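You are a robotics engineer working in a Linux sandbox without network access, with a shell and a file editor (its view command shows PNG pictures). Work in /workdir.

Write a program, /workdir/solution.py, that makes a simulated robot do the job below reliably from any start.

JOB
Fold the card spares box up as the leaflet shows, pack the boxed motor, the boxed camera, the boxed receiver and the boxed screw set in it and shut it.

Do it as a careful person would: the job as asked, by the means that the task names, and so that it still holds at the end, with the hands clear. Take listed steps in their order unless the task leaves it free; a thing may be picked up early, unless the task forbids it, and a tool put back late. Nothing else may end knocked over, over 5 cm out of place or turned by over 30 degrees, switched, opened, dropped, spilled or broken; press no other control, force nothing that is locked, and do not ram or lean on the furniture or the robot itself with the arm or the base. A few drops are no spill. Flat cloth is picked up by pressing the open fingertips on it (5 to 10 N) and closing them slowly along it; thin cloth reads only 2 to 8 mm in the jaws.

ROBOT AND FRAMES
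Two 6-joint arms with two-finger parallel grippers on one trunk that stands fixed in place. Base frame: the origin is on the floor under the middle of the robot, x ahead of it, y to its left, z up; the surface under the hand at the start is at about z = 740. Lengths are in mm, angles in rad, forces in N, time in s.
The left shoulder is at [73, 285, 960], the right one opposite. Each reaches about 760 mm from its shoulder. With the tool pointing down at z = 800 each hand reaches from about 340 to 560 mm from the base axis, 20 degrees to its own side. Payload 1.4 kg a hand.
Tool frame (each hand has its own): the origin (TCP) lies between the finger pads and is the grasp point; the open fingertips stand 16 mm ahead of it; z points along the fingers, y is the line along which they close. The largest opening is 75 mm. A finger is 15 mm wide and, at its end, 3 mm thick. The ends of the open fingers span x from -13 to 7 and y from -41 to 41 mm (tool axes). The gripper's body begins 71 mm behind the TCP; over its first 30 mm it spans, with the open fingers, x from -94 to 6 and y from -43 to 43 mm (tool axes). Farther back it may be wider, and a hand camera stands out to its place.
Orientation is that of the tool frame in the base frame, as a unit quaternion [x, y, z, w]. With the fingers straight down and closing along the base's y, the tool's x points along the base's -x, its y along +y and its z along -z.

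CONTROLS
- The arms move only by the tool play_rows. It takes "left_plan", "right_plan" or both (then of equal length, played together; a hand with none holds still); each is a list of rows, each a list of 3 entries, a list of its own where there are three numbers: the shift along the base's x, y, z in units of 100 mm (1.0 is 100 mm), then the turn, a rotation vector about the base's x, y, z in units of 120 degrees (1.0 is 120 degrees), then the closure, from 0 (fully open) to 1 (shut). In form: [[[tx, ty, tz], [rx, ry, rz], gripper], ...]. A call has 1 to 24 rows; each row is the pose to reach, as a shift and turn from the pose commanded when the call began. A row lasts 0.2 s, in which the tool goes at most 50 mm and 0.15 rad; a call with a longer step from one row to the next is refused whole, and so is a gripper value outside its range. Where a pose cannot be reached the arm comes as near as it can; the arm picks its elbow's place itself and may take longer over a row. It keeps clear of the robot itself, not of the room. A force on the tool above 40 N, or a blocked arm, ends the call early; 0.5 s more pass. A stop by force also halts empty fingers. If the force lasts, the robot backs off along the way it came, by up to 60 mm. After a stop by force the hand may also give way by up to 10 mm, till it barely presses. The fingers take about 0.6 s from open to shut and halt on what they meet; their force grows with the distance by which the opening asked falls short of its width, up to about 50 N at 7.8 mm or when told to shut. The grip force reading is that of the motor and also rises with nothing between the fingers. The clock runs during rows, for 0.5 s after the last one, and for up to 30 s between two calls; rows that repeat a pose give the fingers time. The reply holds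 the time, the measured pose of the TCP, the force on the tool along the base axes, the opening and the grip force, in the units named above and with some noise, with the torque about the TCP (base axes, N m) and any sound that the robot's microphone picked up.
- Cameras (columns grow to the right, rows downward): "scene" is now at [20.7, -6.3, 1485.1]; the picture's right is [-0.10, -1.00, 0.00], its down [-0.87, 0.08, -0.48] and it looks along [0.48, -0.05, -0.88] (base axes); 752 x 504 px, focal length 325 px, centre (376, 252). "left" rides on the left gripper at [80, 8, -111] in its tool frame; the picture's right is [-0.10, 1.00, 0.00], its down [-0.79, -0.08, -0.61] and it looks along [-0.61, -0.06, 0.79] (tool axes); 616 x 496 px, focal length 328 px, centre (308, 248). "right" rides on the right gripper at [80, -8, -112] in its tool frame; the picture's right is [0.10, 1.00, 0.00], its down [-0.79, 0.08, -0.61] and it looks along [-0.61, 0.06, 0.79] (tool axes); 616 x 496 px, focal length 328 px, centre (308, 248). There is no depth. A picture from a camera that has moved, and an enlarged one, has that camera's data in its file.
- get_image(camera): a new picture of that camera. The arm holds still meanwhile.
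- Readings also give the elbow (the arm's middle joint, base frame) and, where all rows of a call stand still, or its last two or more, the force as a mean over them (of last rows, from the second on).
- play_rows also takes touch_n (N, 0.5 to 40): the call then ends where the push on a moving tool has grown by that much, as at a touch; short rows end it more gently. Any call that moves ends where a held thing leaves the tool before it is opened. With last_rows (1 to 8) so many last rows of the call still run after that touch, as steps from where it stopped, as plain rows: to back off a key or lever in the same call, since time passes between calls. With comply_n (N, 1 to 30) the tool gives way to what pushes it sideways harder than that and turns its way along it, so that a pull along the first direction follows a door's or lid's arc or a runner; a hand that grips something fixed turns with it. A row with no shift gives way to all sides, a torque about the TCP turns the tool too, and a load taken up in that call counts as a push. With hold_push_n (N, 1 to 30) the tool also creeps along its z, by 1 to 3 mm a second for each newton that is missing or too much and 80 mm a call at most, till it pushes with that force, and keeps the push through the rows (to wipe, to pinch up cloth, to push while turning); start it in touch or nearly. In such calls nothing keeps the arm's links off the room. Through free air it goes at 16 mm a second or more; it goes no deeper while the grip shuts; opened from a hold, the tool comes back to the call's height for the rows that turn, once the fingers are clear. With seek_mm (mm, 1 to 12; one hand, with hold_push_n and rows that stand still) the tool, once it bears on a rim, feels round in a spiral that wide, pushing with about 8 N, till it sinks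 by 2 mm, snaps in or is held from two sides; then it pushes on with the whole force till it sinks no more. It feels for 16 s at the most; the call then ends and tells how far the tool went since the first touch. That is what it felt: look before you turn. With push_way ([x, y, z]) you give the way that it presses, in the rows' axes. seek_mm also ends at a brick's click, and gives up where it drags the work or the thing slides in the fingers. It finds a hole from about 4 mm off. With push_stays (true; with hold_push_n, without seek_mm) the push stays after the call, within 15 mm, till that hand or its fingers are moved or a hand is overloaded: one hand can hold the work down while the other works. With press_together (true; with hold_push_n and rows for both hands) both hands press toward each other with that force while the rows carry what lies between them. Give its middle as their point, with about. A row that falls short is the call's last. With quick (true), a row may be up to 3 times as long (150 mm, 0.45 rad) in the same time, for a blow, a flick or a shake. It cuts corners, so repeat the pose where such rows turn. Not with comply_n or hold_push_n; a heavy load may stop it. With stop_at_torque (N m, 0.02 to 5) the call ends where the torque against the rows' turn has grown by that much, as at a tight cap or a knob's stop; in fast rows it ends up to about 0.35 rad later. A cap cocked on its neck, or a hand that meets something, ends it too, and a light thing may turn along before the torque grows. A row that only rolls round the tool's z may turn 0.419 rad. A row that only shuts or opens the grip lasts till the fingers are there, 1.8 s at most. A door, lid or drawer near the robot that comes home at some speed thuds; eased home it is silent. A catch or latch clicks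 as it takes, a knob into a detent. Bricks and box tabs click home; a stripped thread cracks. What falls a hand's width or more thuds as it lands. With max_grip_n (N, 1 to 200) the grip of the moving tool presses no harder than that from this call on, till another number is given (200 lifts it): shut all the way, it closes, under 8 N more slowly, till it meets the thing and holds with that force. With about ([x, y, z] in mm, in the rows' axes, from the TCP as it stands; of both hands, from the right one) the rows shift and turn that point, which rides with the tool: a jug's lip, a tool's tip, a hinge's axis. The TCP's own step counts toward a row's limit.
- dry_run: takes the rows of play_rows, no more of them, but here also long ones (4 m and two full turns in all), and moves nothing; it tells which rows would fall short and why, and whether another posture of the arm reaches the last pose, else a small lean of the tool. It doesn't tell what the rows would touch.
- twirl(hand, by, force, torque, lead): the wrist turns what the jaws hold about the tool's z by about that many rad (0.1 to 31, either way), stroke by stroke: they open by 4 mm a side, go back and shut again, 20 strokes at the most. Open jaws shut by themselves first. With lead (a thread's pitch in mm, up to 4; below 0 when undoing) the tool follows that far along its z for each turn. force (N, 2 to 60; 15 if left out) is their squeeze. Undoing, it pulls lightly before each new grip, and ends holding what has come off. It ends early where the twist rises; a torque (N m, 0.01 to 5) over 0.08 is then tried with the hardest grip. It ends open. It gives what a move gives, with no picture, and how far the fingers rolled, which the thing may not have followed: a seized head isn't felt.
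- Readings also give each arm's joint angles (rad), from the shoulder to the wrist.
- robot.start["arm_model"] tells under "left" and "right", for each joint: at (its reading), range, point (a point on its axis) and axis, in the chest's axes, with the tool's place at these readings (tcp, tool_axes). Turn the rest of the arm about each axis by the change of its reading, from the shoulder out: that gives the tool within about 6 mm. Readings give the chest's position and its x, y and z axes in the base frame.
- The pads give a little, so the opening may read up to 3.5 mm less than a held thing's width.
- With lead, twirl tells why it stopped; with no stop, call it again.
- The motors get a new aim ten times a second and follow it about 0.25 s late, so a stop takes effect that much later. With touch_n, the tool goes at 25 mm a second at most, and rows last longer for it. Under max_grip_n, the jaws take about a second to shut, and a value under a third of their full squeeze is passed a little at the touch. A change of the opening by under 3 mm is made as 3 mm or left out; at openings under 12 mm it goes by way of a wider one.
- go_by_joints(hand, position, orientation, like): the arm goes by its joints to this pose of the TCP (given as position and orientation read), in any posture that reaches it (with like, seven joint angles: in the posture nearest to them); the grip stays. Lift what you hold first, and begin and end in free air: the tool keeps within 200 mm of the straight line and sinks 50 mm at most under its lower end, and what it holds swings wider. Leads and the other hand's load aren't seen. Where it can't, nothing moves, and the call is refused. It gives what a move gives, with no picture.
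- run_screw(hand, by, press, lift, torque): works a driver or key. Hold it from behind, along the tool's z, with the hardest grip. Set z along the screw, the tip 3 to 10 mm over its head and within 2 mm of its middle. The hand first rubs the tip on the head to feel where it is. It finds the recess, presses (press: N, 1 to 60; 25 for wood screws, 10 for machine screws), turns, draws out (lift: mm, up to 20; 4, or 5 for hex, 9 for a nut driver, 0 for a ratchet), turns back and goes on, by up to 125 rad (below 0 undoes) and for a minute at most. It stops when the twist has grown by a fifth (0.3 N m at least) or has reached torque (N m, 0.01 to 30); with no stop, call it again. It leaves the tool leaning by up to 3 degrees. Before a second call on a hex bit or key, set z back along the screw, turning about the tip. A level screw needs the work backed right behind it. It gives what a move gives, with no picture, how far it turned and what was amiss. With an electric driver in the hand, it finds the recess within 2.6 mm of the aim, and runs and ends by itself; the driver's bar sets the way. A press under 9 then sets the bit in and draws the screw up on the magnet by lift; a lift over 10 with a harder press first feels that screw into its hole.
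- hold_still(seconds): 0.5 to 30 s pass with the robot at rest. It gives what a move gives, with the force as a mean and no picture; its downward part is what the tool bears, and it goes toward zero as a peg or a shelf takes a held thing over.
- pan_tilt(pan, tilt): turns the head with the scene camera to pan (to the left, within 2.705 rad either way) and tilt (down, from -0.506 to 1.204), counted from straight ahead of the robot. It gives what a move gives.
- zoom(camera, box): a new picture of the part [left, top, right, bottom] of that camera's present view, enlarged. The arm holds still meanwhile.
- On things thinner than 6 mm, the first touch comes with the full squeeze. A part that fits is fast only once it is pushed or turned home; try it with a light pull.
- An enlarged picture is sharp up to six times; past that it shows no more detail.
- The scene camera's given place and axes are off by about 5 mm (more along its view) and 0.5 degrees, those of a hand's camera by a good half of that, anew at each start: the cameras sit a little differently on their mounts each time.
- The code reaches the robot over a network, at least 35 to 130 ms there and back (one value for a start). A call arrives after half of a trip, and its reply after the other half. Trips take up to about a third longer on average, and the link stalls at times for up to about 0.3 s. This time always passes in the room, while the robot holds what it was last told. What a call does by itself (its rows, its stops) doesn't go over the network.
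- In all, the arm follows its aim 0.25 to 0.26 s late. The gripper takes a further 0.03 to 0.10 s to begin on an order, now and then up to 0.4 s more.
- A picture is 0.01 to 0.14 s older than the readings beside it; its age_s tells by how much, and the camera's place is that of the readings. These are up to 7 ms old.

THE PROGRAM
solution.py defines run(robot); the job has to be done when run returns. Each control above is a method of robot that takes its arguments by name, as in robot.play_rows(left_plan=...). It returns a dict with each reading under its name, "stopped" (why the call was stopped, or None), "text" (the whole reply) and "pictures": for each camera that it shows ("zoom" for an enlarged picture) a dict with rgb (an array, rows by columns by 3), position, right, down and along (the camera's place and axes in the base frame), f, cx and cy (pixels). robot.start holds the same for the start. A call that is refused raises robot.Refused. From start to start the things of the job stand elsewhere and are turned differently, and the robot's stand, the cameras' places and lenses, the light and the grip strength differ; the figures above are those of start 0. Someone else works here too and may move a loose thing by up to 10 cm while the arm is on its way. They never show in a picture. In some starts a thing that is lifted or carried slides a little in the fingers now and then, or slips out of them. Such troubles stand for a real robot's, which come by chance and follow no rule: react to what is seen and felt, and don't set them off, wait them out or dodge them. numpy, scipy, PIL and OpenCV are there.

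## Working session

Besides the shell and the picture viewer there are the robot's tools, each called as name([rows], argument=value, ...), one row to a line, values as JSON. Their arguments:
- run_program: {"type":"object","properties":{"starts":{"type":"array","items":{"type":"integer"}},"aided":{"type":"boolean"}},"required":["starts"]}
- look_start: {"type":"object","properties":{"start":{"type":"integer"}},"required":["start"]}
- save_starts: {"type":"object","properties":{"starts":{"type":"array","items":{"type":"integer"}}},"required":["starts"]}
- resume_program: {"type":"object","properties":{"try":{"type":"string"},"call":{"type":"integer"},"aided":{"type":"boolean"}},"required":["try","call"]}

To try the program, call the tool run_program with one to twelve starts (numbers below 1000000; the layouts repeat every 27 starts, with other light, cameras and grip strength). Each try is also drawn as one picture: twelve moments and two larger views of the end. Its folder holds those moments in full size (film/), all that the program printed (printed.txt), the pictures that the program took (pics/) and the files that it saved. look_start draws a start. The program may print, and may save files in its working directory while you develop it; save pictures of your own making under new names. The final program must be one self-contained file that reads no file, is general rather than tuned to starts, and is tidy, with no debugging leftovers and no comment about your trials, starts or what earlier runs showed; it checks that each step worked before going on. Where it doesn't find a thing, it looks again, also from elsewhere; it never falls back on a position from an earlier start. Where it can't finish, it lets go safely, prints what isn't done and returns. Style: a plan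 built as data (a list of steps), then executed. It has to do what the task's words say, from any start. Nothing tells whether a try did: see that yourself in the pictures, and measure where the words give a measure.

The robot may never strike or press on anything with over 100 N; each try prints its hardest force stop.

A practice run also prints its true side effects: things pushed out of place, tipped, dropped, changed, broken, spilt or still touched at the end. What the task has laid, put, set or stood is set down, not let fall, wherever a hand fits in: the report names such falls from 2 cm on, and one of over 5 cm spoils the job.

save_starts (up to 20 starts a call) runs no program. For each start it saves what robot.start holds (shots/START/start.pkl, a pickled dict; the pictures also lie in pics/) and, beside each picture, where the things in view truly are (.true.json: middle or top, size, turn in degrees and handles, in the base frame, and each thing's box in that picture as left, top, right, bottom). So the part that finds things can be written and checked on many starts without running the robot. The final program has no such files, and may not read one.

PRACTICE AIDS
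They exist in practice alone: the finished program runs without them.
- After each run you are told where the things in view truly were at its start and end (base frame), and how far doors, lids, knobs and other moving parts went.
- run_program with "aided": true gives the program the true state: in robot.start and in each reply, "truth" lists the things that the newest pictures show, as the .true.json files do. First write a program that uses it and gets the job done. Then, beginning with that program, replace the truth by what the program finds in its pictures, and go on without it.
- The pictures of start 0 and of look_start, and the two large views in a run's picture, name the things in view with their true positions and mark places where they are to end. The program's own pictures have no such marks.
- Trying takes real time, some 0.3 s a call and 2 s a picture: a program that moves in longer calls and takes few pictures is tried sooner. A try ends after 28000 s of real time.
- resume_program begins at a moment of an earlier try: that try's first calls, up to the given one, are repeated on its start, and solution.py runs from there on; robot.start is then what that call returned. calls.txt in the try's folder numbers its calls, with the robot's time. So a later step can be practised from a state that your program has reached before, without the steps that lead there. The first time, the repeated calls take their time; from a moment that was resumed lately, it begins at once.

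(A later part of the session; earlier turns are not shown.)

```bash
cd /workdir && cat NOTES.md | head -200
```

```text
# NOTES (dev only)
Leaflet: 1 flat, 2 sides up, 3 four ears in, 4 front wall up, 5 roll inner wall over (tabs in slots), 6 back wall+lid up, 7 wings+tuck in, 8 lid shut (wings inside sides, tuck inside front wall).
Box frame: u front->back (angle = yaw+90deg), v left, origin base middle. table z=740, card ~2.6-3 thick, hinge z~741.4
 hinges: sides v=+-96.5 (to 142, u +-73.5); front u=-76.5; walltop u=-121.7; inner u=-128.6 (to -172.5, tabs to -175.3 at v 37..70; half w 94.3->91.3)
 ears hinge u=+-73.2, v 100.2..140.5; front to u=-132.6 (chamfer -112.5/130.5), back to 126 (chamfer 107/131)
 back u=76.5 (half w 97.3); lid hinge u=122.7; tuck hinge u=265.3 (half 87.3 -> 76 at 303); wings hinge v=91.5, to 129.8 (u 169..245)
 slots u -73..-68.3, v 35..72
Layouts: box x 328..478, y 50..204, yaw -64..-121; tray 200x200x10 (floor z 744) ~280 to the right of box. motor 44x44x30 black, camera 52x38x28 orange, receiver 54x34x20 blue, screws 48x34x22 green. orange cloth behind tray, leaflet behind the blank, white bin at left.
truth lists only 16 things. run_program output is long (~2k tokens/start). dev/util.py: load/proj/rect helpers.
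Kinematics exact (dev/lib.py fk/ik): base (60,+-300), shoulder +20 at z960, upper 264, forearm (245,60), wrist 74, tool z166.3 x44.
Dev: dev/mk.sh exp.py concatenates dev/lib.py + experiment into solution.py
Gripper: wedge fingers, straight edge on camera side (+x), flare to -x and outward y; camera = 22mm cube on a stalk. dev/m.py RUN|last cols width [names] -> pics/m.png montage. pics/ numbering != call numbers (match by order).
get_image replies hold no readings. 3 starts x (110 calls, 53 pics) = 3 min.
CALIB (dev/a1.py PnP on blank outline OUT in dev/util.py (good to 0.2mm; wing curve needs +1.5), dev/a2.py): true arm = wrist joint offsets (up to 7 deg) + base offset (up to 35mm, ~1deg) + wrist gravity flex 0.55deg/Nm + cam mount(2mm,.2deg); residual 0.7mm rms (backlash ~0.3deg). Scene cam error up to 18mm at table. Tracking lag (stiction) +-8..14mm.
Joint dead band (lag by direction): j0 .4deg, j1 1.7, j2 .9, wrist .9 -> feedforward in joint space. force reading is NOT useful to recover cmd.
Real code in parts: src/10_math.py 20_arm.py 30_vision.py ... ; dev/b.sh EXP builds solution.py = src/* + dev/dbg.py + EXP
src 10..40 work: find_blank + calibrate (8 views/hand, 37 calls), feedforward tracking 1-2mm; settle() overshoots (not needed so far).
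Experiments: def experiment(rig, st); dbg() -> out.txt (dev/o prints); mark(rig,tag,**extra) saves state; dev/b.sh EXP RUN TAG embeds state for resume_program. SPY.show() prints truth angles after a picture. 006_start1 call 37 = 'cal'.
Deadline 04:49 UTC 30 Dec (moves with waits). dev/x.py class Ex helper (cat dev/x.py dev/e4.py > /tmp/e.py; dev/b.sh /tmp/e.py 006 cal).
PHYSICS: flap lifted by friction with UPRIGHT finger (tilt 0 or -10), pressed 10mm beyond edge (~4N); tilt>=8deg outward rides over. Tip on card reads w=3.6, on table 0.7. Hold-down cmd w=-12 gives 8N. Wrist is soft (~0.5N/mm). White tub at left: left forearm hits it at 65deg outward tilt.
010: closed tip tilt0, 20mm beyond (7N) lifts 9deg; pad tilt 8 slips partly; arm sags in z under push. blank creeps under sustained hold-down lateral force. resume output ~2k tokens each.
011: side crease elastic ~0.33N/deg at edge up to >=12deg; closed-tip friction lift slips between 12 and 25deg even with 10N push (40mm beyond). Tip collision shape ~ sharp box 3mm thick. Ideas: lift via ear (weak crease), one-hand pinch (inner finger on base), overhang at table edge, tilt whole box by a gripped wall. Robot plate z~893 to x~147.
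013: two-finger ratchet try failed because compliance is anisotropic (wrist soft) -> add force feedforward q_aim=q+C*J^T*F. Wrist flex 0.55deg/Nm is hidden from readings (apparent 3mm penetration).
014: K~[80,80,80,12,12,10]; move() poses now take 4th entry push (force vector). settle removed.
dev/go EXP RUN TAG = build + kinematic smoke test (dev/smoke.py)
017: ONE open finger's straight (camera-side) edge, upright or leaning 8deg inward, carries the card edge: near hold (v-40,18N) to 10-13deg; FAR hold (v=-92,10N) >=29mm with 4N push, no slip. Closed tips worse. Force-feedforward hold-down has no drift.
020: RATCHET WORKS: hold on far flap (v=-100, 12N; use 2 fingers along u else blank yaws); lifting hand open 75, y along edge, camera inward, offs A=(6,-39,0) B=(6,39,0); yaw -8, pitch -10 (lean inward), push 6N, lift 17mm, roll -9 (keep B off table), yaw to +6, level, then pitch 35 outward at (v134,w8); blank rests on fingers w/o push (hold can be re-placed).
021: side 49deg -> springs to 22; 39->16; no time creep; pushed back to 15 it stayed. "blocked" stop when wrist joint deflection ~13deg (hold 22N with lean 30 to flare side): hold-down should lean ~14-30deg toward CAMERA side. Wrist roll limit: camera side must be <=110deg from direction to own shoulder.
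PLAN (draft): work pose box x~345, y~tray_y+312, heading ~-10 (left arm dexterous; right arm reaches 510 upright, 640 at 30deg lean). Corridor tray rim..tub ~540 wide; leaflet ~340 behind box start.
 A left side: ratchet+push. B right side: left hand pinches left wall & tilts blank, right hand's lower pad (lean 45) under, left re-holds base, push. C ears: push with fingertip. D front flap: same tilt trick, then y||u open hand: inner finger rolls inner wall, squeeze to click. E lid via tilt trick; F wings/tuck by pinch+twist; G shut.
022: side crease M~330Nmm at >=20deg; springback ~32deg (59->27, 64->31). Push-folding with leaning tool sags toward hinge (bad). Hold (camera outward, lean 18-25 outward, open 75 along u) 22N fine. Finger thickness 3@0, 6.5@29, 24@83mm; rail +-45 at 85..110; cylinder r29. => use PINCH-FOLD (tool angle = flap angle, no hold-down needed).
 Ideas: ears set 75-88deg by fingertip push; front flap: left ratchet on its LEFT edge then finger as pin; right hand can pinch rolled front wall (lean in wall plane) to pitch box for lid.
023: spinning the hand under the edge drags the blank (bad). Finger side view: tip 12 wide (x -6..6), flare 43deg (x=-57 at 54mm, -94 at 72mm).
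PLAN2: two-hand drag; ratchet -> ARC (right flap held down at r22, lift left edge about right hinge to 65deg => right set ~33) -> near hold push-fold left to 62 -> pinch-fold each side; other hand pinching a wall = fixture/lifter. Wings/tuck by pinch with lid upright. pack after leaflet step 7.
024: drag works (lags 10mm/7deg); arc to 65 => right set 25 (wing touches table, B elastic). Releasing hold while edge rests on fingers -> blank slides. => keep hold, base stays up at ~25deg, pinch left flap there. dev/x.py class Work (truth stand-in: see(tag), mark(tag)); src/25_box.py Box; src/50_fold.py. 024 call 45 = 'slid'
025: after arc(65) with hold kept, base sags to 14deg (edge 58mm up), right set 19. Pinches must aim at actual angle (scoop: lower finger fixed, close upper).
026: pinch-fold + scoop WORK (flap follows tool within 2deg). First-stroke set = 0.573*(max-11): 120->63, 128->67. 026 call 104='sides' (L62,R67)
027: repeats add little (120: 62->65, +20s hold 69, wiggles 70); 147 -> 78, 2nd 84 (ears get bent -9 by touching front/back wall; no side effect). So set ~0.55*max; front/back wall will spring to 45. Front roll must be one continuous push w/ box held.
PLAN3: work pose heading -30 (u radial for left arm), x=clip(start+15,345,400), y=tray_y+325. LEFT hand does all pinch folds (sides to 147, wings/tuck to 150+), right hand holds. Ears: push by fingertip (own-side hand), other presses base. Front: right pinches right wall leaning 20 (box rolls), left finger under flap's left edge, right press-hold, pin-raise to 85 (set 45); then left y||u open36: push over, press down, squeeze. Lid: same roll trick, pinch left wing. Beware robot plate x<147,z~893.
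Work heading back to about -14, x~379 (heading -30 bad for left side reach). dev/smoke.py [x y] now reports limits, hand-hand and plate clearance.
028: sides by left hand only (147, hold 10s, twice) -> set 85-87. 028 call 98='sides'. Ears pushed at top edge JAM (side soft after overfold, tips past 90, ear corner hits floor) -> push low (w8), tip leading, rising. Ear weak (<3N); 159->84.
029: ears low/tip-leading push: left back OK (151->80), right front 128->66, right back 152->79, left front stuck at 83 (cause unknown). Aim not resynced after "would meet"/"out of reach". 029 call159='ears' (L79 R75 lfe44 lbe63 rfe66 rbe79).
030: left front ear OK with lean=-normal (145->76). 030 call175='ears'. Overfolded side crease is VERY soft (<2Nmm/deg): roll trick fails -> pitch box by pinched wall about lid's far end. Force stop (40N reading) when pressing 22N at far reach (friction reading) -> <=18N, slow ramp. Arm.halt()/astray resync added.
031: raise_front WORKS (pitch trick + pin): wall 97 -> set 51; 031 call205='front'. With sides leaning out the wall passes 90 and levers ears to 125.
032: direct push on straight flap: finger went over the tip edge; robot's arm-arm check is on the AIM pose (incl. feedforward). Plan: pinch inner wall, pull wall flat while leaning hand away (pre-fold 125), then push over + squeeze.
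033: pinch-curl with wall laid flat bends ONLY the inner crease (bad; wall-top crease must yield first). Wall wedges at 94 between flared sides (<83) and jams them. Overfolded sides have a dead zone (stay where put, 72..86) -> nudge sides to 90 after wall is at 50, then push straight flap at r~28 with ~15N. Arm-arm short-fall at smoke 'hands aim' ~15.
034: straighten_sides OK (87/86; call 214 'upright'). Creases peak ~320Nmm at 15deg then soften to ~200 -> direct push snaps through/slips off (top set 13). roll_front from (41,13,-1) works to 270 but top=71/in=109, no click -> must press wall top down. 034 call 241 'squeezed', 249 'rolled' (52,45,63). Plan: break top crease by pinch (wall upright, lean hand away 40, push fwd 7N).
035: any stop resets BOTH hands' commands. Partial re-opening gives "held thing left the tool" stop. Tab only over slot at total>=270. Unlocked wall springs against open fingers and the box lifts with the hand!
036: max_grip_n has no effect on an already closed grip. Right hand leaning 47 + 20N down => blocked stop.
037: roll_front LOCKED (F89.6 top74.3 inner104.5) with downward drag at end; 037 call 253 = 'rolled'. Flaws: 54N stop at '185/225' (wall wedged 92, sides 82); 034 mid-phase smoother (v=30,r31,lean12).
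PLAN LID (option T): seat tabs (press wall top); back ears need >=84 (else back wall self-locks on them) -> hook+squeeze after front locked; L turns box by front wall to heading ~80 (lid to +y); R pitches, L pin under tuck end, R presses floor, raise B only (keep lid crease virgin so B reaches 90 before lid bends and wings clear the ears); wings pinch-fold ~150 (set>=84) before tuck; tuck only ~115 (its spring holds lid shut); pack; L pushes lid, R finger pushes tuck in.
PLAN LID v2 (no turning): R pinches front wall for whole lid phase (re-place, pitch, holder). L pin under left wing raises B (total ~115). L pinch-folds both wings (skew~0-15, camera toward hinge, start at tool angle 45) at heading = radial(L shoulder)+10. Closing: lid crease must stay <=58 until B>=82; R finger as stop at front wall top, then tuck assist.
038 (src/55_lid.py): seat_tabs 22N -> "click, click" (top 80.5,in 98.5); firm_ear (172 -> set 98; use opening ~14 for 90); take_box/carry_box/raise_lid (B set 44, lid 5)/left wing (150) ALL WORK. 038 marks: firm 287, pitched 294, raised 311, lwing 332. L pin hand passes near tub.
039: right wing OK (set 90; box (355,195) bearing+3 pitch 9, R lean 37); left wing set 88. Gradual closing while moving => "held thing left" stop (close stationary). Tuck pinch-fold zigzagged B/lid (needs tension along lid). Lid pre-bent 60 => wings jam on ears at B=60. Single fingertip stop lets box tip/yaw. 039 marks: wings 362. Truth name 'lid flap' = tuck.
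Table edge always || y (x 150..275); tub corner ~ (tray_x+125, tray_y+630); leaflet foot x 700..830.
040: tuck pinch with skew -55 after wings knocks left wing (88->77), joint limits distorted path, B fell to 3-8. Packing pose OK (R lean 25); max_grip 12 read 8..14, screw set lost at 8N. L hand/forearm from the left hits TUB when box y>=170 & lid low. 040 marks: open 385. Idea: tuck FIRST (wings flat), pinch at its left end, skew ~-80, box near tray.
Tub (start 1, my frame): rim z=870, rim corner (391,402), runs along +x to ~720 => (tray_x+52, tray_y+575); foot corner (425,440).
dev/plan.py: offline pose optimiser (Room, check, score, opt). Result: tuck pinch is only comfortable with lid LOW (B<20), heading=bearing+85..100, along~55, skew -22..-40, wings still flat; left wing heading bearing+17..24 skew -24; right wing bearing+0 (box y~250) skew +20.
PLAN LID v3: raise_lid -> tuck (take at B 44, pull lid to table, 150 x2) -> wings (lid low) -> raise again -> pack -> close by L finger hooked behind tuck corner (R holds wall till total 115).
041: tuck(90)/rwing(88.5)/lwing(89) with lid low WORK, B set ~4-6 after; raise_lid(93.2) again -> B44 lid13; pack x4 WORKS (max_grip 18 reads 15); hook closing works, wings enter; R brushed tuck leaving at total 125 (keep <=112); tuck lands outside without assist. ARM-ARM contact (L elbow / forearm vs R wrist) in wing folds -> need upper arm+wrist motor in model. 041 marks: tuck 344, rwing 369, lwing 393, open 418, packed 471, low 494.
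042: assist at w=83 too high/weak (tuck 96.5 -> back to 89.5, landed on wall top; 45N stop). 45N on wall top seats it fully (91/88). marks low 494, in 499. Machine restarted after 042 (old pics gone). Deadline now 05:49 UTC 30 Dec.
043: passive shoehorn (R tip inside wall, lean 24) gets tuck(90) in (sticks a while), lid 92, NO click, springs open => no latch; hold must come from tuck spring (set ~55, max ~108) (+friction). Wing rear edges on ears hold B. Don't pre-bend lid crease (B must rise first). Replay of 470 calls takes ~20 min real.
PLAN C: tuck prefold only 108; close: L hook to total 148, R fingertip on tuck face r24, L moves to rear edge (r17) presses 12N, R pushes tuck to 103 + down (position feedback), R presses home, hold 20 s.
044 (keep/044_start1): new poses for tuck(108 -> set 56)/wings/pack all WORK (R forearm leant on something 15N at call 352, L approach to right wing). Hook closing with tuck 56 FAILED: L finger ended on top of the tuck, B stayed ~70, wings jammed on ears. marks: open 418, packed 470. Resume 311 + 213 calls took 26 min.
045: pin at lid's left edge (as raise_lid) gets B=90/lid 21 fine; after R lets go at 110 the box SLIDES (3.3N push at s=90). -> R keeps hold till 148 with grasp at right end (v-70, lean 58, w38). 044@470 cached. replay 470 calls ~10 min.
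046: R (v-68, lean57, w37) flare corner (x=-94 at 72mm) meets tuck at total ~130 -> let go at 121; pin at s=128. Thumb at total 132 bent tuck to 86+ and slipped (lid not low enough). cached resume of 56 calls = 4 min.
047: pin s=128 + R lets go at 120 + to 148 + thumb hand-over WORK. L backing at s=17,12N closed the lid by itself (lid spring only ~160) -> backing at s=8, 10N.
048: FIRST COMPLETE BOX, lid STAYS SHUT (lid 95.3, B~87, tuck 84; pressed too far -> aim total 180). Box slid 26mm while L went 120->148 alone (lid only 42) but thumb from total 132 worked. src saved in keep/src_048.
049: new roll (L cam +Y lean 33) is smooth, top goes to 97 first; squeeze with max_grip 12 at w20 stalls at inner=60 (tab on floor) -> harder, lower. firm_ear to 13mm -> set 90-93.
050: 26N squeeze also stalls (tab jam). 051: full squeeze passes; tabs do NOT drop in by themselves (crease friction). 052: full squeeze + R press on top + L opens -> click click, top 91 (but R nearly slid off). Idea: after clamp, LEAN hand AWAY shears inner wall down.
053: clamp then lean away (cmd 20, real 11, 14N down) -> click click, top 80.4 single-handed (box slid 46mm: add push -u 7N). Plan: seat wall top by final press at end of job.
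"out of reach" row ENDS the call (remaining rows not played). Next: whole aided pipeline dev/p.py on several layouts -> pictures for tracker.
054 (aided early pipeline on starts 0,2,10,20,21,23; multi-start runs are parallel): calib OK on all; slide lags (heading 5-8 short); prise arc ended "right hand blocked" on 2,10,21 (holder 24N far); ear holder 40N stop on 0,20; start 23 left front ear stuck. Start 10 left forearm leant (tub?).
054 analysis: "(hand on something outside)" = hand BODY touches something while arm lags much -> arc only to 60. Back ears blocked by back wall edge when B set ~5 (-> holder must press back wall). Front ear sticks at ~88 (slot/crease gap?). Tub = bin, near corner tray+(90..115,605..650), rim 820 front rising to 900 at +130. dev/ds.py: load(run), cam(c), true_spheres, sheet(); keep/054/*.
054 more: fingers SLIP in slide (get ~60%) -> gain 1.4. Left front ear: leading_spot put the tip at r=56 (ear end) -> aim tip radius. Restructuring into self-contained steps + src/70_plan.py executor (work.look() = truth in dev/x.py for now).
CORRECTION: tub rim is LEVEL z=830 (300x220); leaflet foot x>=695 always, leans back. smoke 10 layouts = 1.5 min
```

```bash
cd /workdir && cat src/10_math.py src/20_arm.py src/25_box.py
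```

```text
import re
from collections import namedtuple

import cv2
import numpy as np
from scipy.ndimage import map_coordinates
from scipy.optimize import least_squares
from scipy.spatial.transform import Rotation

# ---------------------------------------------------------------- geometry

X, Y, Z = np.eye(3)
rad, deg = np.radians, np.degrees
TABLE = 740.0


class Failed(Exception):
    """A step could not be done."""


class Stopped(Failed):
    """The robot ended a move early."""


def vec(*values):
    return np.array(values, float)


def norm(v):
    return float(np.linalg.norm(v))


def unit(v):
    return np.asarray(v, float) / max(norm(v), 1e-9)


def expm(v):
    return cv2.Rodrigues(np.asarray(v, float))[0]


def logm(R):
    return Rotation.from_matrix(R).as_rotvec()


def rx(a):
    return expm(X * a)


def ry(a):
    return expm(Y * a)


def rz(a):
    return expm(Z * a)


def frame(z, x):
    """Tool orientation with the fingers along z and the camera side toward x."""
    z = unit(z)
    x = unit(np.asarray(x, float) - z * np.dot(x, z))
    return np.column_stack([x, np.cross(z, x), z])


DOWN = frame(-Z, -X)


# ---------------------------------------------------------------- arms

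HANDS = ("left", "right")
SIDE = {"left": 1.0, "right": -1.0}
OTHER = {"left": "right", "right": "left"}
JOINT_LOW = vec(-2.583, -1.536, 0.42, -1.536, 0.035, -2.059)
JOINT_HIGH = vec(3.019, 2.059, 3.054, 1.536, 3.107, 2.059)
TOOL_AT_ZERO = np.array([[0.0, 0, 1], [0, 1, 0], [-1, 0, 0]])
WRIST_TO_TCP = vec(44, 0, 166.3)
TCP_TO_TIP = vec(0, 0, 16)
FULL_OPENING = 75.0
JOINT_GIVE = 1e-3 / vec(80, 80, 80, 12, 12, 10)
WRIST_FLEX = vec(0, 0, 0, 0.11, 0.11, 0)
NO_PUSH = np.zeros(3)


def chain(hand, q):
    """TCP position and orientation, and each joint's point and axis."""
    s = -SIDE[hand]
    base = vec(60, 300 * SIDE[hand], 960)
    R0 = rz(s * q[0])
    R1 = R0 @ ry(q[1])
    R2 = R1 @ ry(q[2] - np.pi / 2)
    R3 = R2 @ ry(q[3])
    R4 = R3 @ rz(-s * (q[4] - np.pi / 2))
    R = R4 @ rx(s * q[5]) @ TOOL_AT_ZERO
    shoulder = base + 20 * R0[:, 0]
    elbow = shoulder + 264 * R1[:, 2]
    forearm = elbow + R2 @ vec(245, 0, 60)
    wrist = forearm + 74 * R3[:, 0]
    points = np.array([base, shoulder, elbow, forearm, wrist, wrist])
    axes = np.array([s * Z, R0[:, 1], R0[:, 1], R0[:, 1], -s * R3[:, 2], s * R4[:, 0]])
    return wrist + R @ WRIST_TO_TCP, R, points, axes


def inverse(hand, p, R):
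    """Joint angles for a TCP pose; beyond reach the elbow comes out straight."""
    s = -SIDE[hand]
    w = p - R @ WRIST_TO_TCP - vec(60, 300 * SIDE[hand], 960)
    yaw = np.arctan2(w[1], w[0])
    M = rz(-yaw) @ R @ TOOL_AT_ZERO.T
    pitch, swing = np.arctan2(-M[2, 0], M[0, 0]), np.arcsin(np.clip(M[1, 0], -1, 1))
    M = rz(-swing) @ ry(-pitch) @ M
    out, up = np.hypot(w[0], w[1]) - 20 - 74 * np.cos(pitch), w[2] + 74 * np.sin(pitch)
    a, b, d = 264.0, np.hypot(245, 60), np.hypot(out, up)
    q1 = np.arctan2(out, up) - np.arccos(np.clip((a * a + d * d - b * b) / (2 * a * d), -1, 1))
    q2 = np.pi - np.arccos(np.clip((a * a + b * b - d * d) / (2 * a * b), -1, 1)) + np.arctan2(60, 245)
    return vec(s * yaw, q1, q2, pitch - q1 - q2 + np.pi / 2, np.pi / 2 - s * swing,
               s * np.arctan2(M[2, 1], M[1, 1]))


def slack(q):
    """How far the nearest joint is from its end, in rad."""
    return float(np.minimum(q - JOINT_LOW, JOINT_HIGH - q).min())


class Arm:
    """One arm: where its fingertips truly are, and how its joints trail their aim.

    error holds joint offsets (6), base turn (3) and shift (3), camera turn (3)
    and shift (3), and the wrist's droop under its own weight.
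    """

    ERROR_MEAN = np.r_[np.zeros(18), rad(0.55)]
    ERROR_SPREAD = np.r_[rad([0.2, 0.5, 0.6, 5, 3, 3]), rad([0.7, 0.7, 1.0]), 25, 15, 6,
                         rad([0.3] * 3), 2.5, 2.5, 3, rad(0.15)]

    def __init__(self, hand, start):
        self.hand = hand
        self.base = vec(60, 300 * SIDE[hand], 900)
        self.error = self.ERROR_MEAN.copy()
        self.read(start)
        p, R = chain(hand, self.q)[:2]
        self.aim = (p, R)
        self.goal, self.strained, self.push = self.q.copy(), self.q.copy(), NO_PUSH
        self.opening = float(start[hand + "_width"])
        self.way, self.astray = np.zeros(6), False
        self.band = rad([0.35, 1.6, 0.85, 0.9, 0.9, 0.9])
        self.bias = np.zeros(6)
        lens = Camera.of(start["pictures"][hand])
        self.mount = (R.T @ (lens.p - p), R.T @ lens.R)

    def read(self, reply):
        q = np.delete(np.array(reply[self.hand + "_joint angles"], float), 2)
        p, _, points, axes = chain(self.hand, q)
        jacobian = np.cross(axes, p - points).T
        miss = np.array(reply[self.hand + "_position"]) - p
        self.q = q + jacobian.T @ np.linalg.solve(jacobian @ jacobian.T + 1e4 * np.eye(3), miss)
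        self.width, self.grip = float(reply[self.hand + "_width"]), float(reply[self.hand + "_finger_force"])
        self.force = np.array(reply[self.hand + "_force"], float)

    def offsets(self, q, error):
        _, R, points, axes = chain(self.hand, q)
        hand_mass = points[4] + 59 * R[:, 2]
        link_mass = (points[3] + points[4]) / 2
        droop = np.zeros(6)
        droop[3] = np.cross(hand_mass - points[3] + 0.45 * (link_mass - points[3]), -Z) @ axes[3]
        droop[4] = np.cross(hand_mass - points[4], -Z) @ axes[4]
        return error[:6] + error[18] * 0.00981 * droop

    def pose(self, q=None, error=None):
        """True pose of the point midway between the fingertips."""
        q = self.q + WRIST_FLEX * (self.q - self.strained) if q is None else q
        error = self.error if error is None else error
        p, R = chain(self.hand, q + self.offsets(q, error))[:2]
        lean = expm(error[6:9])
        return self.base + lean @ (p + R @ TCP_TO_TIP - self.base) + error[9:12], lean @ R

    def joints(self, tip, R):
        """Joint readings at which the fingertips truly have this pose."""
        lean = expm(self.error[6:9]).T
        p = self.base + lean @ (tip - R @ TCP_TO_TIP - self.error[9:12] - self.base)
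        q = inverse(self.hand, p, lean @ R)
        return q - self.offsets(q, self.error)

    def lens(self, q=None, error=None):
        """True pose of the hand camera."""
        error = self.error if error is None else error
        tip, R = self.pose(q, error)
        return tip + R @ (self.mount[0] + error[15:18] - TCP_TO_TIP), R @ expm(error[12:15]) @ self.mount[1]

    def lead(self, q, push):
        """The aim that draws the joints to q against their friction, the fingertips pushing with that force."""
        self.goal, self.push = q, push
        p, R, points, axes = chain(self.hand, q)
        q = q + JOINT_GIVE * (1 + WRIST_FLEX) * (np.cross(axes, p + R @ TCP_TO_TIP - points) @ push)
        self.way = np.clip(self.way + (q - self.strained) / rad(0.12), -1, 1)
        self.strained = q
        aim = np.clip(q + self.way * self.band + self.bias, JOINT_LOW - 0.05 * np.eye(6)[2] + 0.02, JOINT_HIGH - 0.02)
        return chain(self.hand, aim)[:2]

    def row(self, p, R, opening):
        """The row that takes the aim to this pose."""
        return [((p - self.aim[0]) / 100).tolist(), (logm(R @ self.aim[1].T) / rad(120)).tolist(),
                float(np.clip(1 - opening / FULL_OPENING, 0, 1))]

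    def halt(self):
        """A call was stopped, and the robot has taken the measured pose for its aim."""
        self.aim, self.way, self.push = chain(self.hand, self.q)[:2], np.zeros(6), NO_PUSH
        self.goal = self.strained = self.q.copy()
        self.astray = True

    def learn(self):
        """After a move through free air, adapt to what each joint fell short by."""
        short = np.clip(self.goal - self.q, -rad(1), rad(1)) * (np.abs(self.way) > 0.99)
        self.band = np.clip(self.band + 0.2 * short * self.way, rad(0.1), rad(2.5))
        self.bias += 0.15 * short


class Rig:
    """Both arms and the cameras, in true coordinates."""

    def __init__(self, robot):
        self.robot = robot
        self.arm = {hand: Arm(hand, robot.start) for hand in HANDS}
        self.scene = Camera.of(robot.start["pictures"]["scene"])
        self.heard = []

    def note(self, reply):
        for arm in self.arm.values():
            arm.read(reply)
        self.heard += re.findall(r"\w+", reply.get("heard") or "")
        return reply

    def send(self, rows, **options):
        """Play rows of (joint angles, opening, push) for one or both hands."""
        aims = {hand: [(*self.arm[hand].lead(q, push), opening, push) for q, opening, push in rows[hand]]
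                for hand in rows}
        last = {hand: (*self.arm[hand].aim, self.arm[hand].opening, NO_PUSH) for hand in rows}
        aims = subdivide(last, aims, 49.0, 0.148)
        played, total, misses = 0, len(next(iter(aims.values()))), 0
        while played < total:
            count = min(24, total - played)
            plans = {hand + "_plan": [self.arm[hand].row(*aim[:3]) for aim in aims[hand][played:played + count]]
                     for hand in rows}
            reply = self.note(self.robot.play_rows(**plans, **options))
            short = re.search(r"(\w+) hand out of reach.*?row (\d+)", reply["text"])
            played += int(short.group(2)) if short else count
            for hand in rows:
                *self.arm[hand].aim, self.arm[hand].opening = aims[hand][played - 1][:3]
            if short:
                self.arm[short.group(1)].astray, misses = True, misses + 1
            if reply["stopped"] or misses > 8:
                for arm in self.arm.values():
                    arm.halt()
                raise Stopped(reply["stopped"] or "a pose was out of reach")

    def wait(self, seconds):
        self.note(self.robot.hold_still(seconds=seconds))

    def recover_aim(self, hand):
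        """Rows count from the robot's aim; where that is in doubt, set it outright."""
        arm = self.arm[hand]
        try:
            self.note(self.robot.go_by_joints(hand=hand, position=arm.aim[0].tolist(), like=np.insert(arm.q, 2, 0).tolist(),
                                              orientation=Rotation.from_matrix(arm.aim[1]).as_quat().tolist()))
            arm.astray = False
        except self.robot.Refused:
            pass

    def goal(self, hand):
        arm = self.arm[hand]
        return (*arm.pose(arm.goal), arm.opening, arm.push)

    def move(self, paths, speed=150.0, rest=0, **options):
        """Lead the fingertips through (point, orientation, opening, push); None keeps the value before."""
        dense = subdivide({hand: self.goal(hand) for hand in paths}, paths, speed * 0.2, min(0.11, speed / 500))
        rows = {hand: [(self.arm[hand].joints(p, R), *more) for p, R, *more in dense[hand]] for hand in paths}
        self.send({hand: r + r[-1:] * rest for hand, r in rows.items()}, **options)

    def travel(self, goals, speed=200.0):
        """Go straight to poses in free air, turning each wrist the way its joints allow."""
        paths = {}
        for hand, (p, R, opening, *_) in goals.items():
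            arm = self.arm[hand]
            p0, q0, q1 = self.goal(hand)[0], arm.goal, arm.joints(p, R)
            paths[hand] = [(p0 + t * (p - p0), arm.pose(q0 + t * (q1 - q0))[1], opening)
                           for t in (0.2, 0.4, 0.6, 0.8, 0.94, 0.985, 1)]
        self.move(paths, speed)
        for hand, (p, *_) in goals.items():
            if not self.arm[hand].astray:
                self.arm[hand].learn()
            elif p[2] > TABLE + 150:
                self.recover_aim(hand)

    def make_up(self, hand, most):
        """The push that should take the fingertips the rest of the way to their goal; at most so much more."""
        arm = self.arm[hand]
        p, R, points, axes = chain(hand, arm.goal)
        levers = np.cross(axes, p + R @ TCP_TO_TIP - points)
        more = 0.7 * np.linalg.solve(levers.T @ (JOINT_GIVE[:, None] * levers), self.goal(hand)[0] - arm.pose()[0])
        return arm.push + more * min(1.0, most / max(norm(more), 1e-9))

    def look(self, hand):
        """A picture of a hand camera, with that camera's true pose."""
        picture = self.robot.get_image(camera=hand)["pictures"][hand]
        return Camera.of(picture).placed(*self.arm[hand].lens())

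    def overview(self, points):
        """An enlarged picture of the scene camera that holds these points."""
        height, width = self.scene.rgb.shape[:2]
        pixels = self.scene.project(np.asarray(points, float))
        size = vec(width, height)
        half = size * min(0.5, max(np.max(np.ptp(pixels, axis=0) / size) / 2, 1 / 12))
        middle = np.clip((pixels.min(0) + pixels.max(0)) / 2, half, size - half)
        box = [int(round(v)) for v in np.r_[middle - half, middle + half]]
        picture = self.robot.zoom(camera="scene", box=box)["pictures"]["zoom"]
        return Camera.of(picture).placed(self.scene.p, self.scene.R)


def subdivide(start, paths, shift, turn):
    """Fill in equally long lists of poses so that no step exceeds shift and turn."""
    dense = {hand: [] for hand in paths}
    for poses in zip(*paths.values()):
        end = {hand: tuple(old if new is None else new for new, old in zip((*pose, NO_PUSH), start[hand]))
               for hand, pose in zip(paths, poses)}
        steps = {hand: (end[hand][0] - start[hand][0], logm(end[hand][1] @ start[hand][1].T),
                        end[hand][3] - start[hand][3]) for hand in paths}
        count = max(1, *(int(np.ceil(max(norm(d) / shift, norm(w) / turn, norm(f) / shift)))
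                         for d, w, f in steps.values()))
        for hand, (d, w, f) in steps.items():
            p, R, opening, push = start[hand]
            dense[hand] += [(p + t * d, expm(t * w) @ R, opening + t * (end[hand][2] - opening), push + t * f)
                            for t in np.arange(1, count + 1) / count]
        start = end
    return dense




# ---------------------------------------------------------------- the box
# Box coordinates: u from the front wall toward the lid, v to the left, w up from the table.

CARD = 3.0
HINGE_LEVEL = 1.5


def both_halves(half):
    return half + [(u, -v) for u, v in half[::-1]]


# Panel: (panel that it hangs on, middle of its crease, way out from the crease, outline when flat).
PANELS = {
    "base": (None, (0, 0), (1, 0), both_halves([(76.5, 96.5), (-76.5, 96.5)])),
    "front wall": ("base", (-76.5, 0), (-1, 0), both_halves([(-76.5, 98.3), (-121.7, 98.3)])),
    "wall top": ("front wall", (-121.7, 0), (-1, 0), both_halves([(-121.7, 94.4), (-128.6, 94.4)])),
    "inner wall": ("wall top", (-128.6, 0), (-1, 0), both_halves(
        [(-128.6, 94.1), (-172.4, 91.4), (-172.4, 71), (-175.4, 69.5), (-175.4, 37.5), (-172.4, 36)])),
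    "back wall": ("base", (76.5, 0), (1, 0), both_halves([(122.7, 97.2), (76.5, 97.2)])),
    "lid": ("back wall", (122.7, 0), (1, 0), both_halves([(265.3, 93.2), (122.7, 93.2)])),
    "tuck": ("lid", (265.3, 0), (1, 0), both_halves([(303, 76.3), (265.3, 87.6)])),
}
for _hand, _s in SIDE.items():
    for _name, _parent, (_u, _v), (_du, _dv), _outline in [
        ("side", "base", (0, 96.5), (0, 1), [(73.3, 96.5), (73.3, 142.1), (-73.3, 142.1), (-73.3, 96.5)]),
        ("front ear", _hand + " side", (-73.3, 120), (-1, 0),
         [(-73.3, 100.2), (-73.3, 140.3), (-112.5, 140.3), (-132.7, 130.3), (-132.7, 100.2)]),
        ("back ear", _hand + " side", (73.3, 120), (1, 0),
         [(126.2, 100.2), (126.2, 130.3), (106.5, 140.3), (73.3, 140.3), (73.3, 100.2)]),
        ("wing", "lid", (207, 91.5), (0, 1), [(260, 91.5), (245, 129.8), (169.3, 129.8), (152, 120.8), (139, 111),
                                             (130, 100), (127.5, 91.5)]),
    ]:
        PANELS[_hand + " " + _name] = (_parent, (_u, _s * _v), (_du, _s * _dv),
                                      [(u, _s * v) for u, v in _outline][::int(_s)])


class Box:
    """Where the box lies, and by how many degrees each crease is folded."""

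    def __init__(self, middle, heading, folds=None, pitch=0.0):
        self.middle, self.heading, self.pitch = np.array(middle, float), heading, pitch
        self.folds = dict(folds or dict.fromkeys(PANELS, 0.0))
        self.R = rz(heading)

    def folded(self, panel, angle):
        return Box(self.middle, self.heading, {**self.folds, panel: angle}, self.pitch)

    def moved(self, middle, heading):
        return Box(middle, heading, self.folds, self.pitch)

    def pitched(self, angle):
        """The box tipped forward over the foot of its front wall."""
        return Box(self.middle, self.heading, self.folds, angle)

    def placing(self, panel):
        """Turn and shift that take a panel's flat coordinates to where it is."""
        parent, crease, out, _ = PANELS[panel]
        if parent is None:
            R, foot = self.R @ ry(-rad(self.pitch)), vec(-78, 0, 0)
            return R, vec(*self.middle, TABLE) + self.R @ foot - R @ foot
        R, p = self.placing(parent)
        turn, pivot = expm(np.cross(vec(*out, 0), Z) * rad(self.folds[panel])), vec(*crease, HINGE_LEVEL)
        return R @ turn, p + R @ (pivot - turn @ pivot)

    def at(self, u, v, w, panel="base"):
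        R, p = self.placing(panel)
        return p + R @ vec(u, v, w)

    def crease(self, panel):
        """A panel's own frame: its crease's middle, the way out, the crease's axis, and its inner face's normal."""
        R, p = self.placing(panel)
        out = vec(*PANELS[panel][2], 0)
        return p + R @ vec(*PANELS[panel][1], HINGE_LEVEL), R @ out, R @ np.cross(out, Z), R[:, 2]

    def pinch(self, panel, along, radius, skew, side):
        """Pose of fingers that hold a panel by its faces; skew leans the hand along the crease."""
        middle, out, axis, _ = self.crease(panel)
        return middle + along * axis + radius * out, frame(-np.cos(rad(skew)) * out - np.sin(rad(skew)) * axis, side * axis)
```

```bash
cd /workdir && cat src/50_fold.py
```

```text
# ---------------------------------------------------------------- basic moves

SAFE_HEIGHT = TABLE + 120
FINGER_EDGE = 6.0


def contact(point, R, offset, opening, push=NO_PUSH):
    """The pose that brings the spot at offset (tool axes, from between the fingertips) to point."""
    return point - R @ np.array(offset, float), R, opening, np.array(push, float)


def lifted(pose, height):
    return pose[0] + height * Z, pose[1], pose[2]


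def drawn_back(pose, distance):
    return pose[0] - distance * pose[1][:, 2], pose[1], pose[2]


def pushing(pose, push):
    return pose[0], pose[1], pose[2], np.array(push, float)


def standing(arm, point, side=None, lean=0.0, camera=None):
    """Fingers down, the hand leaning by lean degrees toward side, and toward its shoulder as far as the reach asks.

    The camera faces the shoulder, or as nearly the given way as the wrist allows.
    """
    home = (arm.base - point) * vec(1, 1, 0)
    slope = np.tan(rad(lean)) * unit(home if side is None else side)
    slope = slope + unit(home) * max(0.0, np.tan(rad(np.clip((norm(home) - 400) / 5.5, 0, 45))) - slope @ unit(home))
    turn = 0.0 if camera is None else np.arctan2(np.cross(home, camera)[2], home @ camera)
    return frame(-Z - slope, rz(np.clip(turn, -rad(98), rad(98))) @ home)


def approach(rig, goals, height=SAFE_HEIGHT):
    """Go up, across, and down to poses in free air."""
    rig.move({hand: [lifted(rig.goal(hand), max(0.0, height - rig.goal(hand)[0][2]))] for hand in goals}, 120)
    rig.travel({hand: lifted(pose, max(0.0, height - pose[0][2])) for hand, pose in goals.items()})
    rig.travel(goals)


def press_down(rig, poses, force):
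    approach(rig, {hand: lifted(pose, 20) for hand, pose in poses.items()})
    rig.move({hand: [pose] + [pushing(pose, -share * force * Z) for share in np.linspace(0.15, 1, 7)]
              for hand, pose in poses.items()}, 30)


def let_up(rig, hands, height=30.0):
    poses = {hand: rig.goal(hand) for hand in hands}
    rig.move({hand: [pose[:3], lifted(pose, height)] for hand, pose in poses.items()}, 50)


def check_grip(rig, hand, thing, least=1.0, most=6.0):
    if not least <= rig.arm[hand].width <= most:
        raise Failed("the %s hand did not get hold of the %s" % (hand, thing))


def hold_pose(box, hand, u, v, lean=22.0, turn=0.0):
    """Both open fingertips on the card, one behind the other, the hand leaning to its own side."""
    s = SIDE[hand]
    R = box.R @ rz(s * rad(turn)) @ rx(-s * rad(lean)) @ frame(-Z, s * Y)
    return contact(box.at(u, v, CARD), R, (FINGER_EDGE, 0, 0), FULL_OPENING)


def turned_about(pose, pivot, turn):
    return pivot + expm(turn) @ (pose[0] - pivot), expm(turn) @ pose[1], *pose[2:]


# ---------------------------------------------------------------- folding

def slide_blank(work):
    """Drag the flat blank to its place with two fingertips; they slip, so they go farther."""
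    rig, box = work.rig, work.box
    middle, heading = work.place("flat")

    def poses(t):
        there = box.moved(box.middle + t * (middle - box.middle), box.heading + t * (heading - box.heading))
        points = {hand: there.at(40, 112 * SIDE[hand], CARD) for hand in HANDS}
        return {hand: contact(p, standing(rig.arm[hand], p, lean=12), (FINGER_EDGE, 0, 0), 3.0) for hand, p in points.items()}

    press_down(rig, poses(0), 8)
    rig.move({hand: [pushing(poses(t)[hand], 6 * unit(poses(t + 0.01)[hand][0] - poses(t)[hand][0]) - 8 * Z)
                     for t in np.linspace(0, 1.25, 8)] for hand in HANDS}, 50)
    let_up(rig, HANDS)
    work.box = box.moved(middle, heading)


def prise_sides(work):
    """Get the left fingers under the left side, then bend both sides far enough that they stay off the table."""
    rig, box = work.rig, work.box
    first, second = (FINGER_EDGE, -39, 0), (FINGER_EDGE, 39, 0)

    def fingers(point, offset, lean, yaw=0, roll=0, push=(0, 0, 0)):
        R = box.R @ rz(rad(yaw)) @ ry(rad(roll)) @ rx(-rad(lean)) @ frame(-Z, -Y)
        return contact(box.at(*point), R, offset, FULL_OPENING, box.R @ vec(*push))

    press_down(rig, {"right": hold_pose(box, "right", 27, -115, 26)}, 24)
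    approach(rig, {"left": fingers((60, 150, 15), first, -10, -8)})
    push = (0, -6, 0)
    rig.move({"left": [
        fingers((60, 149, 0), first, -10, -8),
        fingers((60, 149, 0), first, -10, -8, 0, (0, 0, -2)),
        fingers((60, 142, 0), first, -10, -8, 0, (0, -2, -2)),
        fingers((60, 142, 0), first, -10, -8, 0, (0, -6, -2)),
        fingers((60, 142, 21), first, -10, -8, 0, push),
        fingers((60, 142, 21), first, -10, -8, -12, push),
        fingers((60, 142, 21), first, -10, 0, -12, push),
        fingers((-18, 142, 5), second, -10, 5, -12, push),
        fingers((-18, 141, 22), (FINGER_EDGE, 39, -17), 0, 5, 0, (0, -4, 0)),
        fingers((-18, 141, 22), (FINGER_EDGE, 39, -17), 25, 0, 0, (0, -3, 0))]}, 20)

    def arc(angle, force):
        a = rad(angle)
        point = (60, -96.5 + 238.6 * np.cos(a), 238.6 * np.sin(a))
        return fingers(point, (FINGER_EDGE, -39, -min(30, 2 * angle + 8)), np.interp(angle, (6, 18, 30, 68), (25, 35, 35, 15)),
                       -0.25 * (angle - 6), 0, (0, -force * np.sin(a) - np.interp(angle, (6, 20), (2, 0.5)), force * np.cos(a)))

    rig.move({"left": [arc(a, min(1.4, a / 15)) for a in (6, 12, 20, 30, 40, 50, 62)]}, 80, rest=2)
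    rig.move({"left": [arc(a, max(0, a - 35) / 25) for a in (56, 50, 42, 30, 18)]}, 80)
    rig.move({"left": [drawn_back(rig.goal("left"), 60)]})

    def raised(tilt, slope, radius, opening):
        a, b = rad(tilt), rad(slope)
        tip = box.at(20, -96.5 + 193 * np.cos(a) + radius * np.cos(b), HINGE_LEVEL + 193 * np.sin(a) + radius * np.sin(b))
        return tip, box.folded("left side", slope).pinch("left side", 0, 0, -28, -1)[1], opening

    rig.travel({"left": raised(15, 32, 75, 60.0)})
    rig.move({"left": [raised(15, 32, 20, 60.0)]}, 60)
    rig.move({"left": [raised(15, 32, 20, 0.0)]}, rest=4)
    check_grip(rig, "left", "left side")
    let_up(rig, ["right"], 60)
    park(rig, ["right"])
    rig.move({"left": [raised(tilt, slope, 20, 0.0) for tilt, slope in ((15, 38), (8, 45), (0, 55))]}, 60)
    work.box = box.folded("left side", 55).folded("right side", 18)
    work.see("laid")


def swing(work, hand, panel, grip, angles, down=3.0):
    """Turn a pinched panel about its crease through these angles."""
    steps = np.concatenate([np.linspace(a, b, 2 + int(abs(b - a) / 10)) for a, b in zip(angles, angles[1:])])
    work.rig.move({hand: [(*work.box.folded(panel, a).pinch(panel, *grip), 0.0, -down * Z) for a in steps]}, 60, rest=2)


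def take_hold(work, hand, panel, grip, angle, opening=30.0):
    rig = work.rig
    pose = (*work.box.folded(panel, angle).pinch(panel, *grip), opening)
    approach(rig, {hand: drawn_back(pose, 45)})
    rig.move({hand: [pose]}, 50)
    rig.move({hand: [(*pose[:2], 0.0)]}, rest=4)
    check_grip(rig, hand, panel)


def scoop(work, hand, panel, grip, width, slope=40.0):
    """Pinch a panel that stands only a little off the table: the lower finger goes under, then the upper one shuts."""
    rig, box = work.rig, work.box
    along, _, skew, side = grip
    edge = box.pinch(panel, along, width, skew, side)[0] - 2.5 * Z
    _, out, _, normal = box.folded(panel, slope).crease(panel)
    R = box.folded(panel, slope).pinch(panel, *grip)[1]
    depth = min(width - grip[1], (edge[2] - TABLE - 3) / out[2])
    lower, away = edge - depth * out, unit(out * vec(1, 1, 0))

    def jaws(back, opening):
        return lower + back * away + opening / 2 * normal, R, opening

    approach(rig, {hand: jaws(depth + 14, 34.0)})
    rig.move({hand: [jaws(0, 34.0), jaws(0, 11.0)]}, 25, rest=3)
    grip = (along, width - depth, skew, side)
    rig.move({hand: [(*box.folded(panel, slope).pinch(panel, *grip), 0.0)]}, 20, rest=3)
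    check_grip(rig, hand, panel)
    work.box = box.folded(panel, slope)
    return grip


def withdraw(rig, hand, poses, speed=80):
    """Lead an opened hand away; card that springs after the fingers can end the first attempt."""
    try:
        rig.move({hand: poses}, speed)
    except Stopped as stop:
        if "left the tool" not in str(stop):
            raise
        rig.move({hand: poses[-1:]}, speed)


def let_go(work, hand, opening=30.0, distance=50.0):
    rig = work.rig
    pose = (*rig.goal(hand)[:2], opening)
    rig.move({hand: [rig.goal(hand)[:3]]})
    withdraw(rig, hand, [pose] * 3 + [drawn_back(pose, distance), lifted(drawn_back(pose, distance), 45)])


def bearing(middle, turn):
    """The heading that is turned by so many degrees from the left arm's line of reach."""
    return np.arctan2(middle[1] - 300, middle[0] - 60) + rad(turn)


def way_to(box, middle, heading):
    return [box.moved(box.middle + t * (middle - box.middle), box.heading + t * (heading - box.heading))
            for t in np.linspace(0, 1, 5)]


def fold_side(work, panel, grip, place):
    """Card springs back by nearly half, so bend the side far over, twice; then carry the box on by it."""
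    angle = work.box.folds[panel]
    if panel == "left side" and min(angle, work.box.folds["right side"]) < 10:
        prise_sides(work)
    elif angle < 40:
        grip = scoop(work, "left", panel, grip, 45.6)
    else:
        take_hold(work, "left", panel, grip, angle)
        work.box = work.box.folded(panel, angle)
    for angles in ((work.box.folds[panel], 147), (147, 100, 147)):
        swing(work, "left", panel, grip, angles)
        work.rig.wait(10)
    swing(work, "left", panel, grip, (147, 85), 1.0)
    way = way_to(work.box.folded(panel, 85), *work.place(place))
    work.rig.move({"left": [(*box.pinch(panel, *grip), 0.0) for box in way]}, 50, rest=1)
    work.box = way[-1]
    let_go(work, "left", 36.0)


def leading_spot(R, normal, depth, opening=0.0):
    """The spot of the fingers, up to depth from their tips, that meets a face first which they push along normal."""
    corners = np.array([(x, y * (opening / 2 + 3 + 0.12 * z), -z) for z in (0, depth) for x in (6, -6 - 0.93 * z)
                        for y in (-1, 1)], float)
    lead = corners @ R.T @ normal
    weight = np.exp((lead - lead.max()) / 2.5)
    spot = weight @ corners / weight.sum()
    return spot + R.T @ normal * (lead.max() - spot @ R.T @ normal)


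def fold_ear(work, hand, end):
    rig, box, s = work.rig, work.box, SIDE[hand]
    panel = "%s %s ear" % (hand, end)
    spot = box.at(98, -72 * s, CARD) if end == "back" else box.at(35, -50 * s, CARD)
    holder = standing(rig.arm[OTHER[hand]], spot, box.R @ (-s * Y), 24)
    press_down(rig, {OTHER[hand]: contact(spot, holder, (0, 0, 0), 0.0)}, 15)
    facing = 1.0 if panel == "left front ear" else -1.0

    def pose(angle, force, gap=0.0):
        middle, out, axis, normal = box.folded(panel, angle).crease(panel)
        camera = facing * box.folded(panel, min(angle, 100)).crease(panel)[1]
        side = -box.folded(panel, min(angle, 120)).crease(panel)[3] * vec(1, 1, 0) if facing > 0 else box.R @ vec(0.15, s, 0)
        R = standing(rig.arm[hand], middle + 40 * out, side, 25, camera)
        height = np.interp(angle, (0, 50, 100), (9, 14, 28))
        lead = R @ leading_spot(R, normal, 42 - height) @ normal
        tip = middle + np.interp(angle, (60, 110), (43, 39)) * out - (CARD / 2 + gap + lead) * normal
        return tip + axis * (TABLE + height - tip[2]) / axis[2], R, 0.0, force * normal

    start = min(box.folds[panel], 60)
    approach(rig, {hand: pose(start, 0, 10)[:3]})
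    rig.move({hand: [pose(a, 0.8 + a / 150) for a in np.linspace(start, 50, 5)]}, 40)
    rig.move({hand: [pose(a, 0.8 + a / 150) for a in np.linspace(50, 145, 9)]}, 60, rest=3)
    work.see(panel)
    rig.move({hand: [pose(a, f, gap) for a, f, gap in ((120, 1.5, 0), (95, 0.5, 0), (70, 0, 6))]}, 80)
    let_up(rig, HANDS, 60)
    work.box = work.box.folded(panel, 72)


def rolled(box, front, top, inner):
    return box.folded("front wall", front).folded("wall top", top).folded("inner wall", inner)


def raise_front(work):
    """Tip the box by its right side, put a finger under the front flap, and push the flap up and over."""
    rig, box = work.rig, work.box
    grip, angle = (15, 26, 10, 1), box.folds["right side"]

    def pin(folds, spot, depth, lean, push):
        R = box.R @ rx(-rad(lean)) @ frame(-Z, -Y)
        point = rolled(box, *folds).at(*spot, 0, "inner wall")
        edge = (FINGER_EDGE * np.cos(rad(min(sum(folds), 90))), (3 + 0.12 * depth) * min(1, sum(folds) / 45), -depth)
        return contact(point, R, edge * vec(1, np.sign(R[:, 1] @ box.R[:, 0]), 1), 0.0, box.R @ vec(*push))

    take_hold(work, "right", "right side", grip, angle)
    held = rig.goal("right")
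    rig.move({"right": [turned_about(held, box.at(270, 0, 0), box.R[:, 1] * rad(8))]}, 40)
    under = pin((11, 4, 4), (-155, 92.5), 14, 38, (0, 0, 0))
    approach(rig, {"left": (under[0] + box.R @ vec(0, 35, 8), *under[1:])})
    rig.move({"left": [under]}, 40)
    work.see("under")
    rig.move({"right": [turned_about(held, box.at(270, 0, 0), box.R[:, 1] * rad(1))]}, 30)
    let_go(work, "right")
    work.see("rests")
    hold = hold_pose(box, "right", 10, -25, 27, 10)
    approach(rig, {"right": lifted(hold, 30)})
    rig.move({"right": [lifted(hold, 12)] + [pushing(hold, -20 * share * Z) for share in np.linspace(0, 1, 8)],
              "left": [under] + [pushing(under, box.R @ vec(0, -4, 2) * share) for share in np.linspace(0.3, 1, 8)]}, 30)
    work.see("held")
    rig.move({"left": [pin((20, 8, 8), (-155, 92.5), 18, 38, (1.5, -4, 5)),
                       pin((35, 10, 10), (-158, 92.5), 24, 38, (3.5, -3, 4))]}, 40)
    work.see("35")
    rig.move({"left": [pin((50, 10, 10), (-162, 92.5), 26, 38, (5, -1.5, 2.5)),
                       pin((70, 10, 10), (-162, 72), 0, 35, (5.5, 0, 0))]}, 40)
    work.see("70")
    rig.move({"left": [pin((88, 15, 15), (-162, 70), 0, 30, (8, 0, -3)),
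                       pin((90, 30, 30), (-162, 70), 0, 25, (7, 0, -9))]}, 40, rest=3)
    work.see("over")
    rig.move({"left": [pin((75, 35, 35), (-162, 70), 0, 25, (3, 0, -5)), pin((45, 20, 20), (-162, 70), 0, 25, (0, 0, 0)),
                       pin((30, 20, 20), (-175, 80), 0, 25, (0, 0, 0))]}, 60)
    let_up(rig, HANDS, 60)
    work.box = rolled(box, 45, 20, 20)


def straighten_sides(work):
    """Push both sides upright from outside."""
    rig, box = work.rig, work.box

    def finger(hand, angle, force):
        s, panel = SIDE[hand], hand + " side"
        point = box.folded(panel, angle).at(-10, 130 * s, 0, panel)
        R = standing(rig.arm[hand], point, box.R @ (s * Y), 30)
        normal = box.folded(panel, angle).crease(panel)[3]
        return contact(point, R, leading_spot(R, normal, 10), 0.0, force * normal)

    approach(rig, {hand: finger(hand, 55, 0)[:3] for hand in HANDS})
    rig.move({hand: [finger(hand, 80, 1), finger(hand, 95, 3)] for hand in HANDS}, 25, rest=12)
    work.see("upright")
    rig.move({hand: [finger(hand, 62, 0)] for hand in HANDS}, 30)
    let_up(rig, HANDS, 60)
    work.box = box.folded("left side", 85).folded("right side", 85)


def roll_front(work):
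    """Push the inner wall over with one finger, squeeze it against the front wall, and press its tabs into the slots."""
    rig, box = work.rig, work.box

    def finger(folds, opening, push, gap=0.0):
        total = sum(folds)
        R = box.R @ ry(rad(np.interp(total, (55, 100), (7, -4)))) @ rx(-rad(33)) @ frame(-Z, Y)
        far = np.sign(R[:, 1] @ box.R[:, 0])
        edge = np.interp(total, (60, 90), (1, 0))
        spot = (FINGER_EDGE, far * (opening / 2 + np.interp(total, (60, 90, 170, 190), (4.5, 3, 3, 0))), -13 * edge)
        point = rolled(box, *folds).at(-163 - 9.4 * edge, 25, -gap, "inner wall")
        return contact(point, R, spot, opening, box.R @ vec(push[0], 0, push[1]))

    start = [box.folds[panel] for panel in ("front wall", "wall top", "inner wall")]
    press_down(rig, {"right": hold_pose(box, "right", 45, -50, 30, 5)}, 20)
    approach(rig, {"left": finger(start, 4, (0, 0), 12)[:3]})
    rig.move({"left": [finger(start, 4, (0, 0)), finger((70, 2, 1), 24, (1, 0)), finger((88, 5, 3), 50, (2.5, 0)),
                       finger((91, 14, 8), 50, (6, -2))]}, 40, rest=1)
    work.see("113")
    rig.move({"left": [finger((91, 35, 9), 50, (4.2, -4.2)), finger((90, 55, 12), 50, (2.4, -5.6))]}, 30, rest=1)
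    work.see("157")
    rig.move({"left": [finger((90, 70, 20), 50, (0.5, -7)), finger((90, 78, 35), 48, (-1, -6.5))]}, 30, rest=1)
    work.see("203")
    rig.move({"left": [finger((90, 82, 50), 37, (-1, -5.5)), finger((90, 82, 65), 29, (-1, -4.5))]}, 25, rest=1)
    work.see("237")

    def clamp(u, lean, opening, down, twist=0.0):
        return box.at(u, 24, 17), box.R @ ry(rad(lean)) @ rx(-rad(33)) @ frame(-Z, Y), opening, box.R @ vec(-twist, 0, -down)

    rig.move({"left": [clamp(-68, -2, 31.0, 1)]}, 25)
    rig.move({"left": [clamp(-68, -2, 0.0, 0)]}, rest=3)
    rig.move({"left": [clamp(-75, -2, 0.0, 0)]}, 25, rest=1)
    work.see("shut")
    let_up(rig, ["right"], 60)
    park(rig, ["right"])
    work.see("alone")
    rig.move({"left": [clamp(-75, 1, 0.0, 8, 2), clamp(-75, 7, 0.0, 13, 6), clamp(-75, 14, 0.0, 16, 9)]}, 20, rest=3)
    work.see("leant")
    free = clamp(-75, 12, 36.0, 0)
    withdraw(rig, "left", [clamp(-75, 12, 0.0, 8, 5), free, free, free, drawn_back(free, 55)])
    work.box = rolled(box, 90, 90, 90)
```

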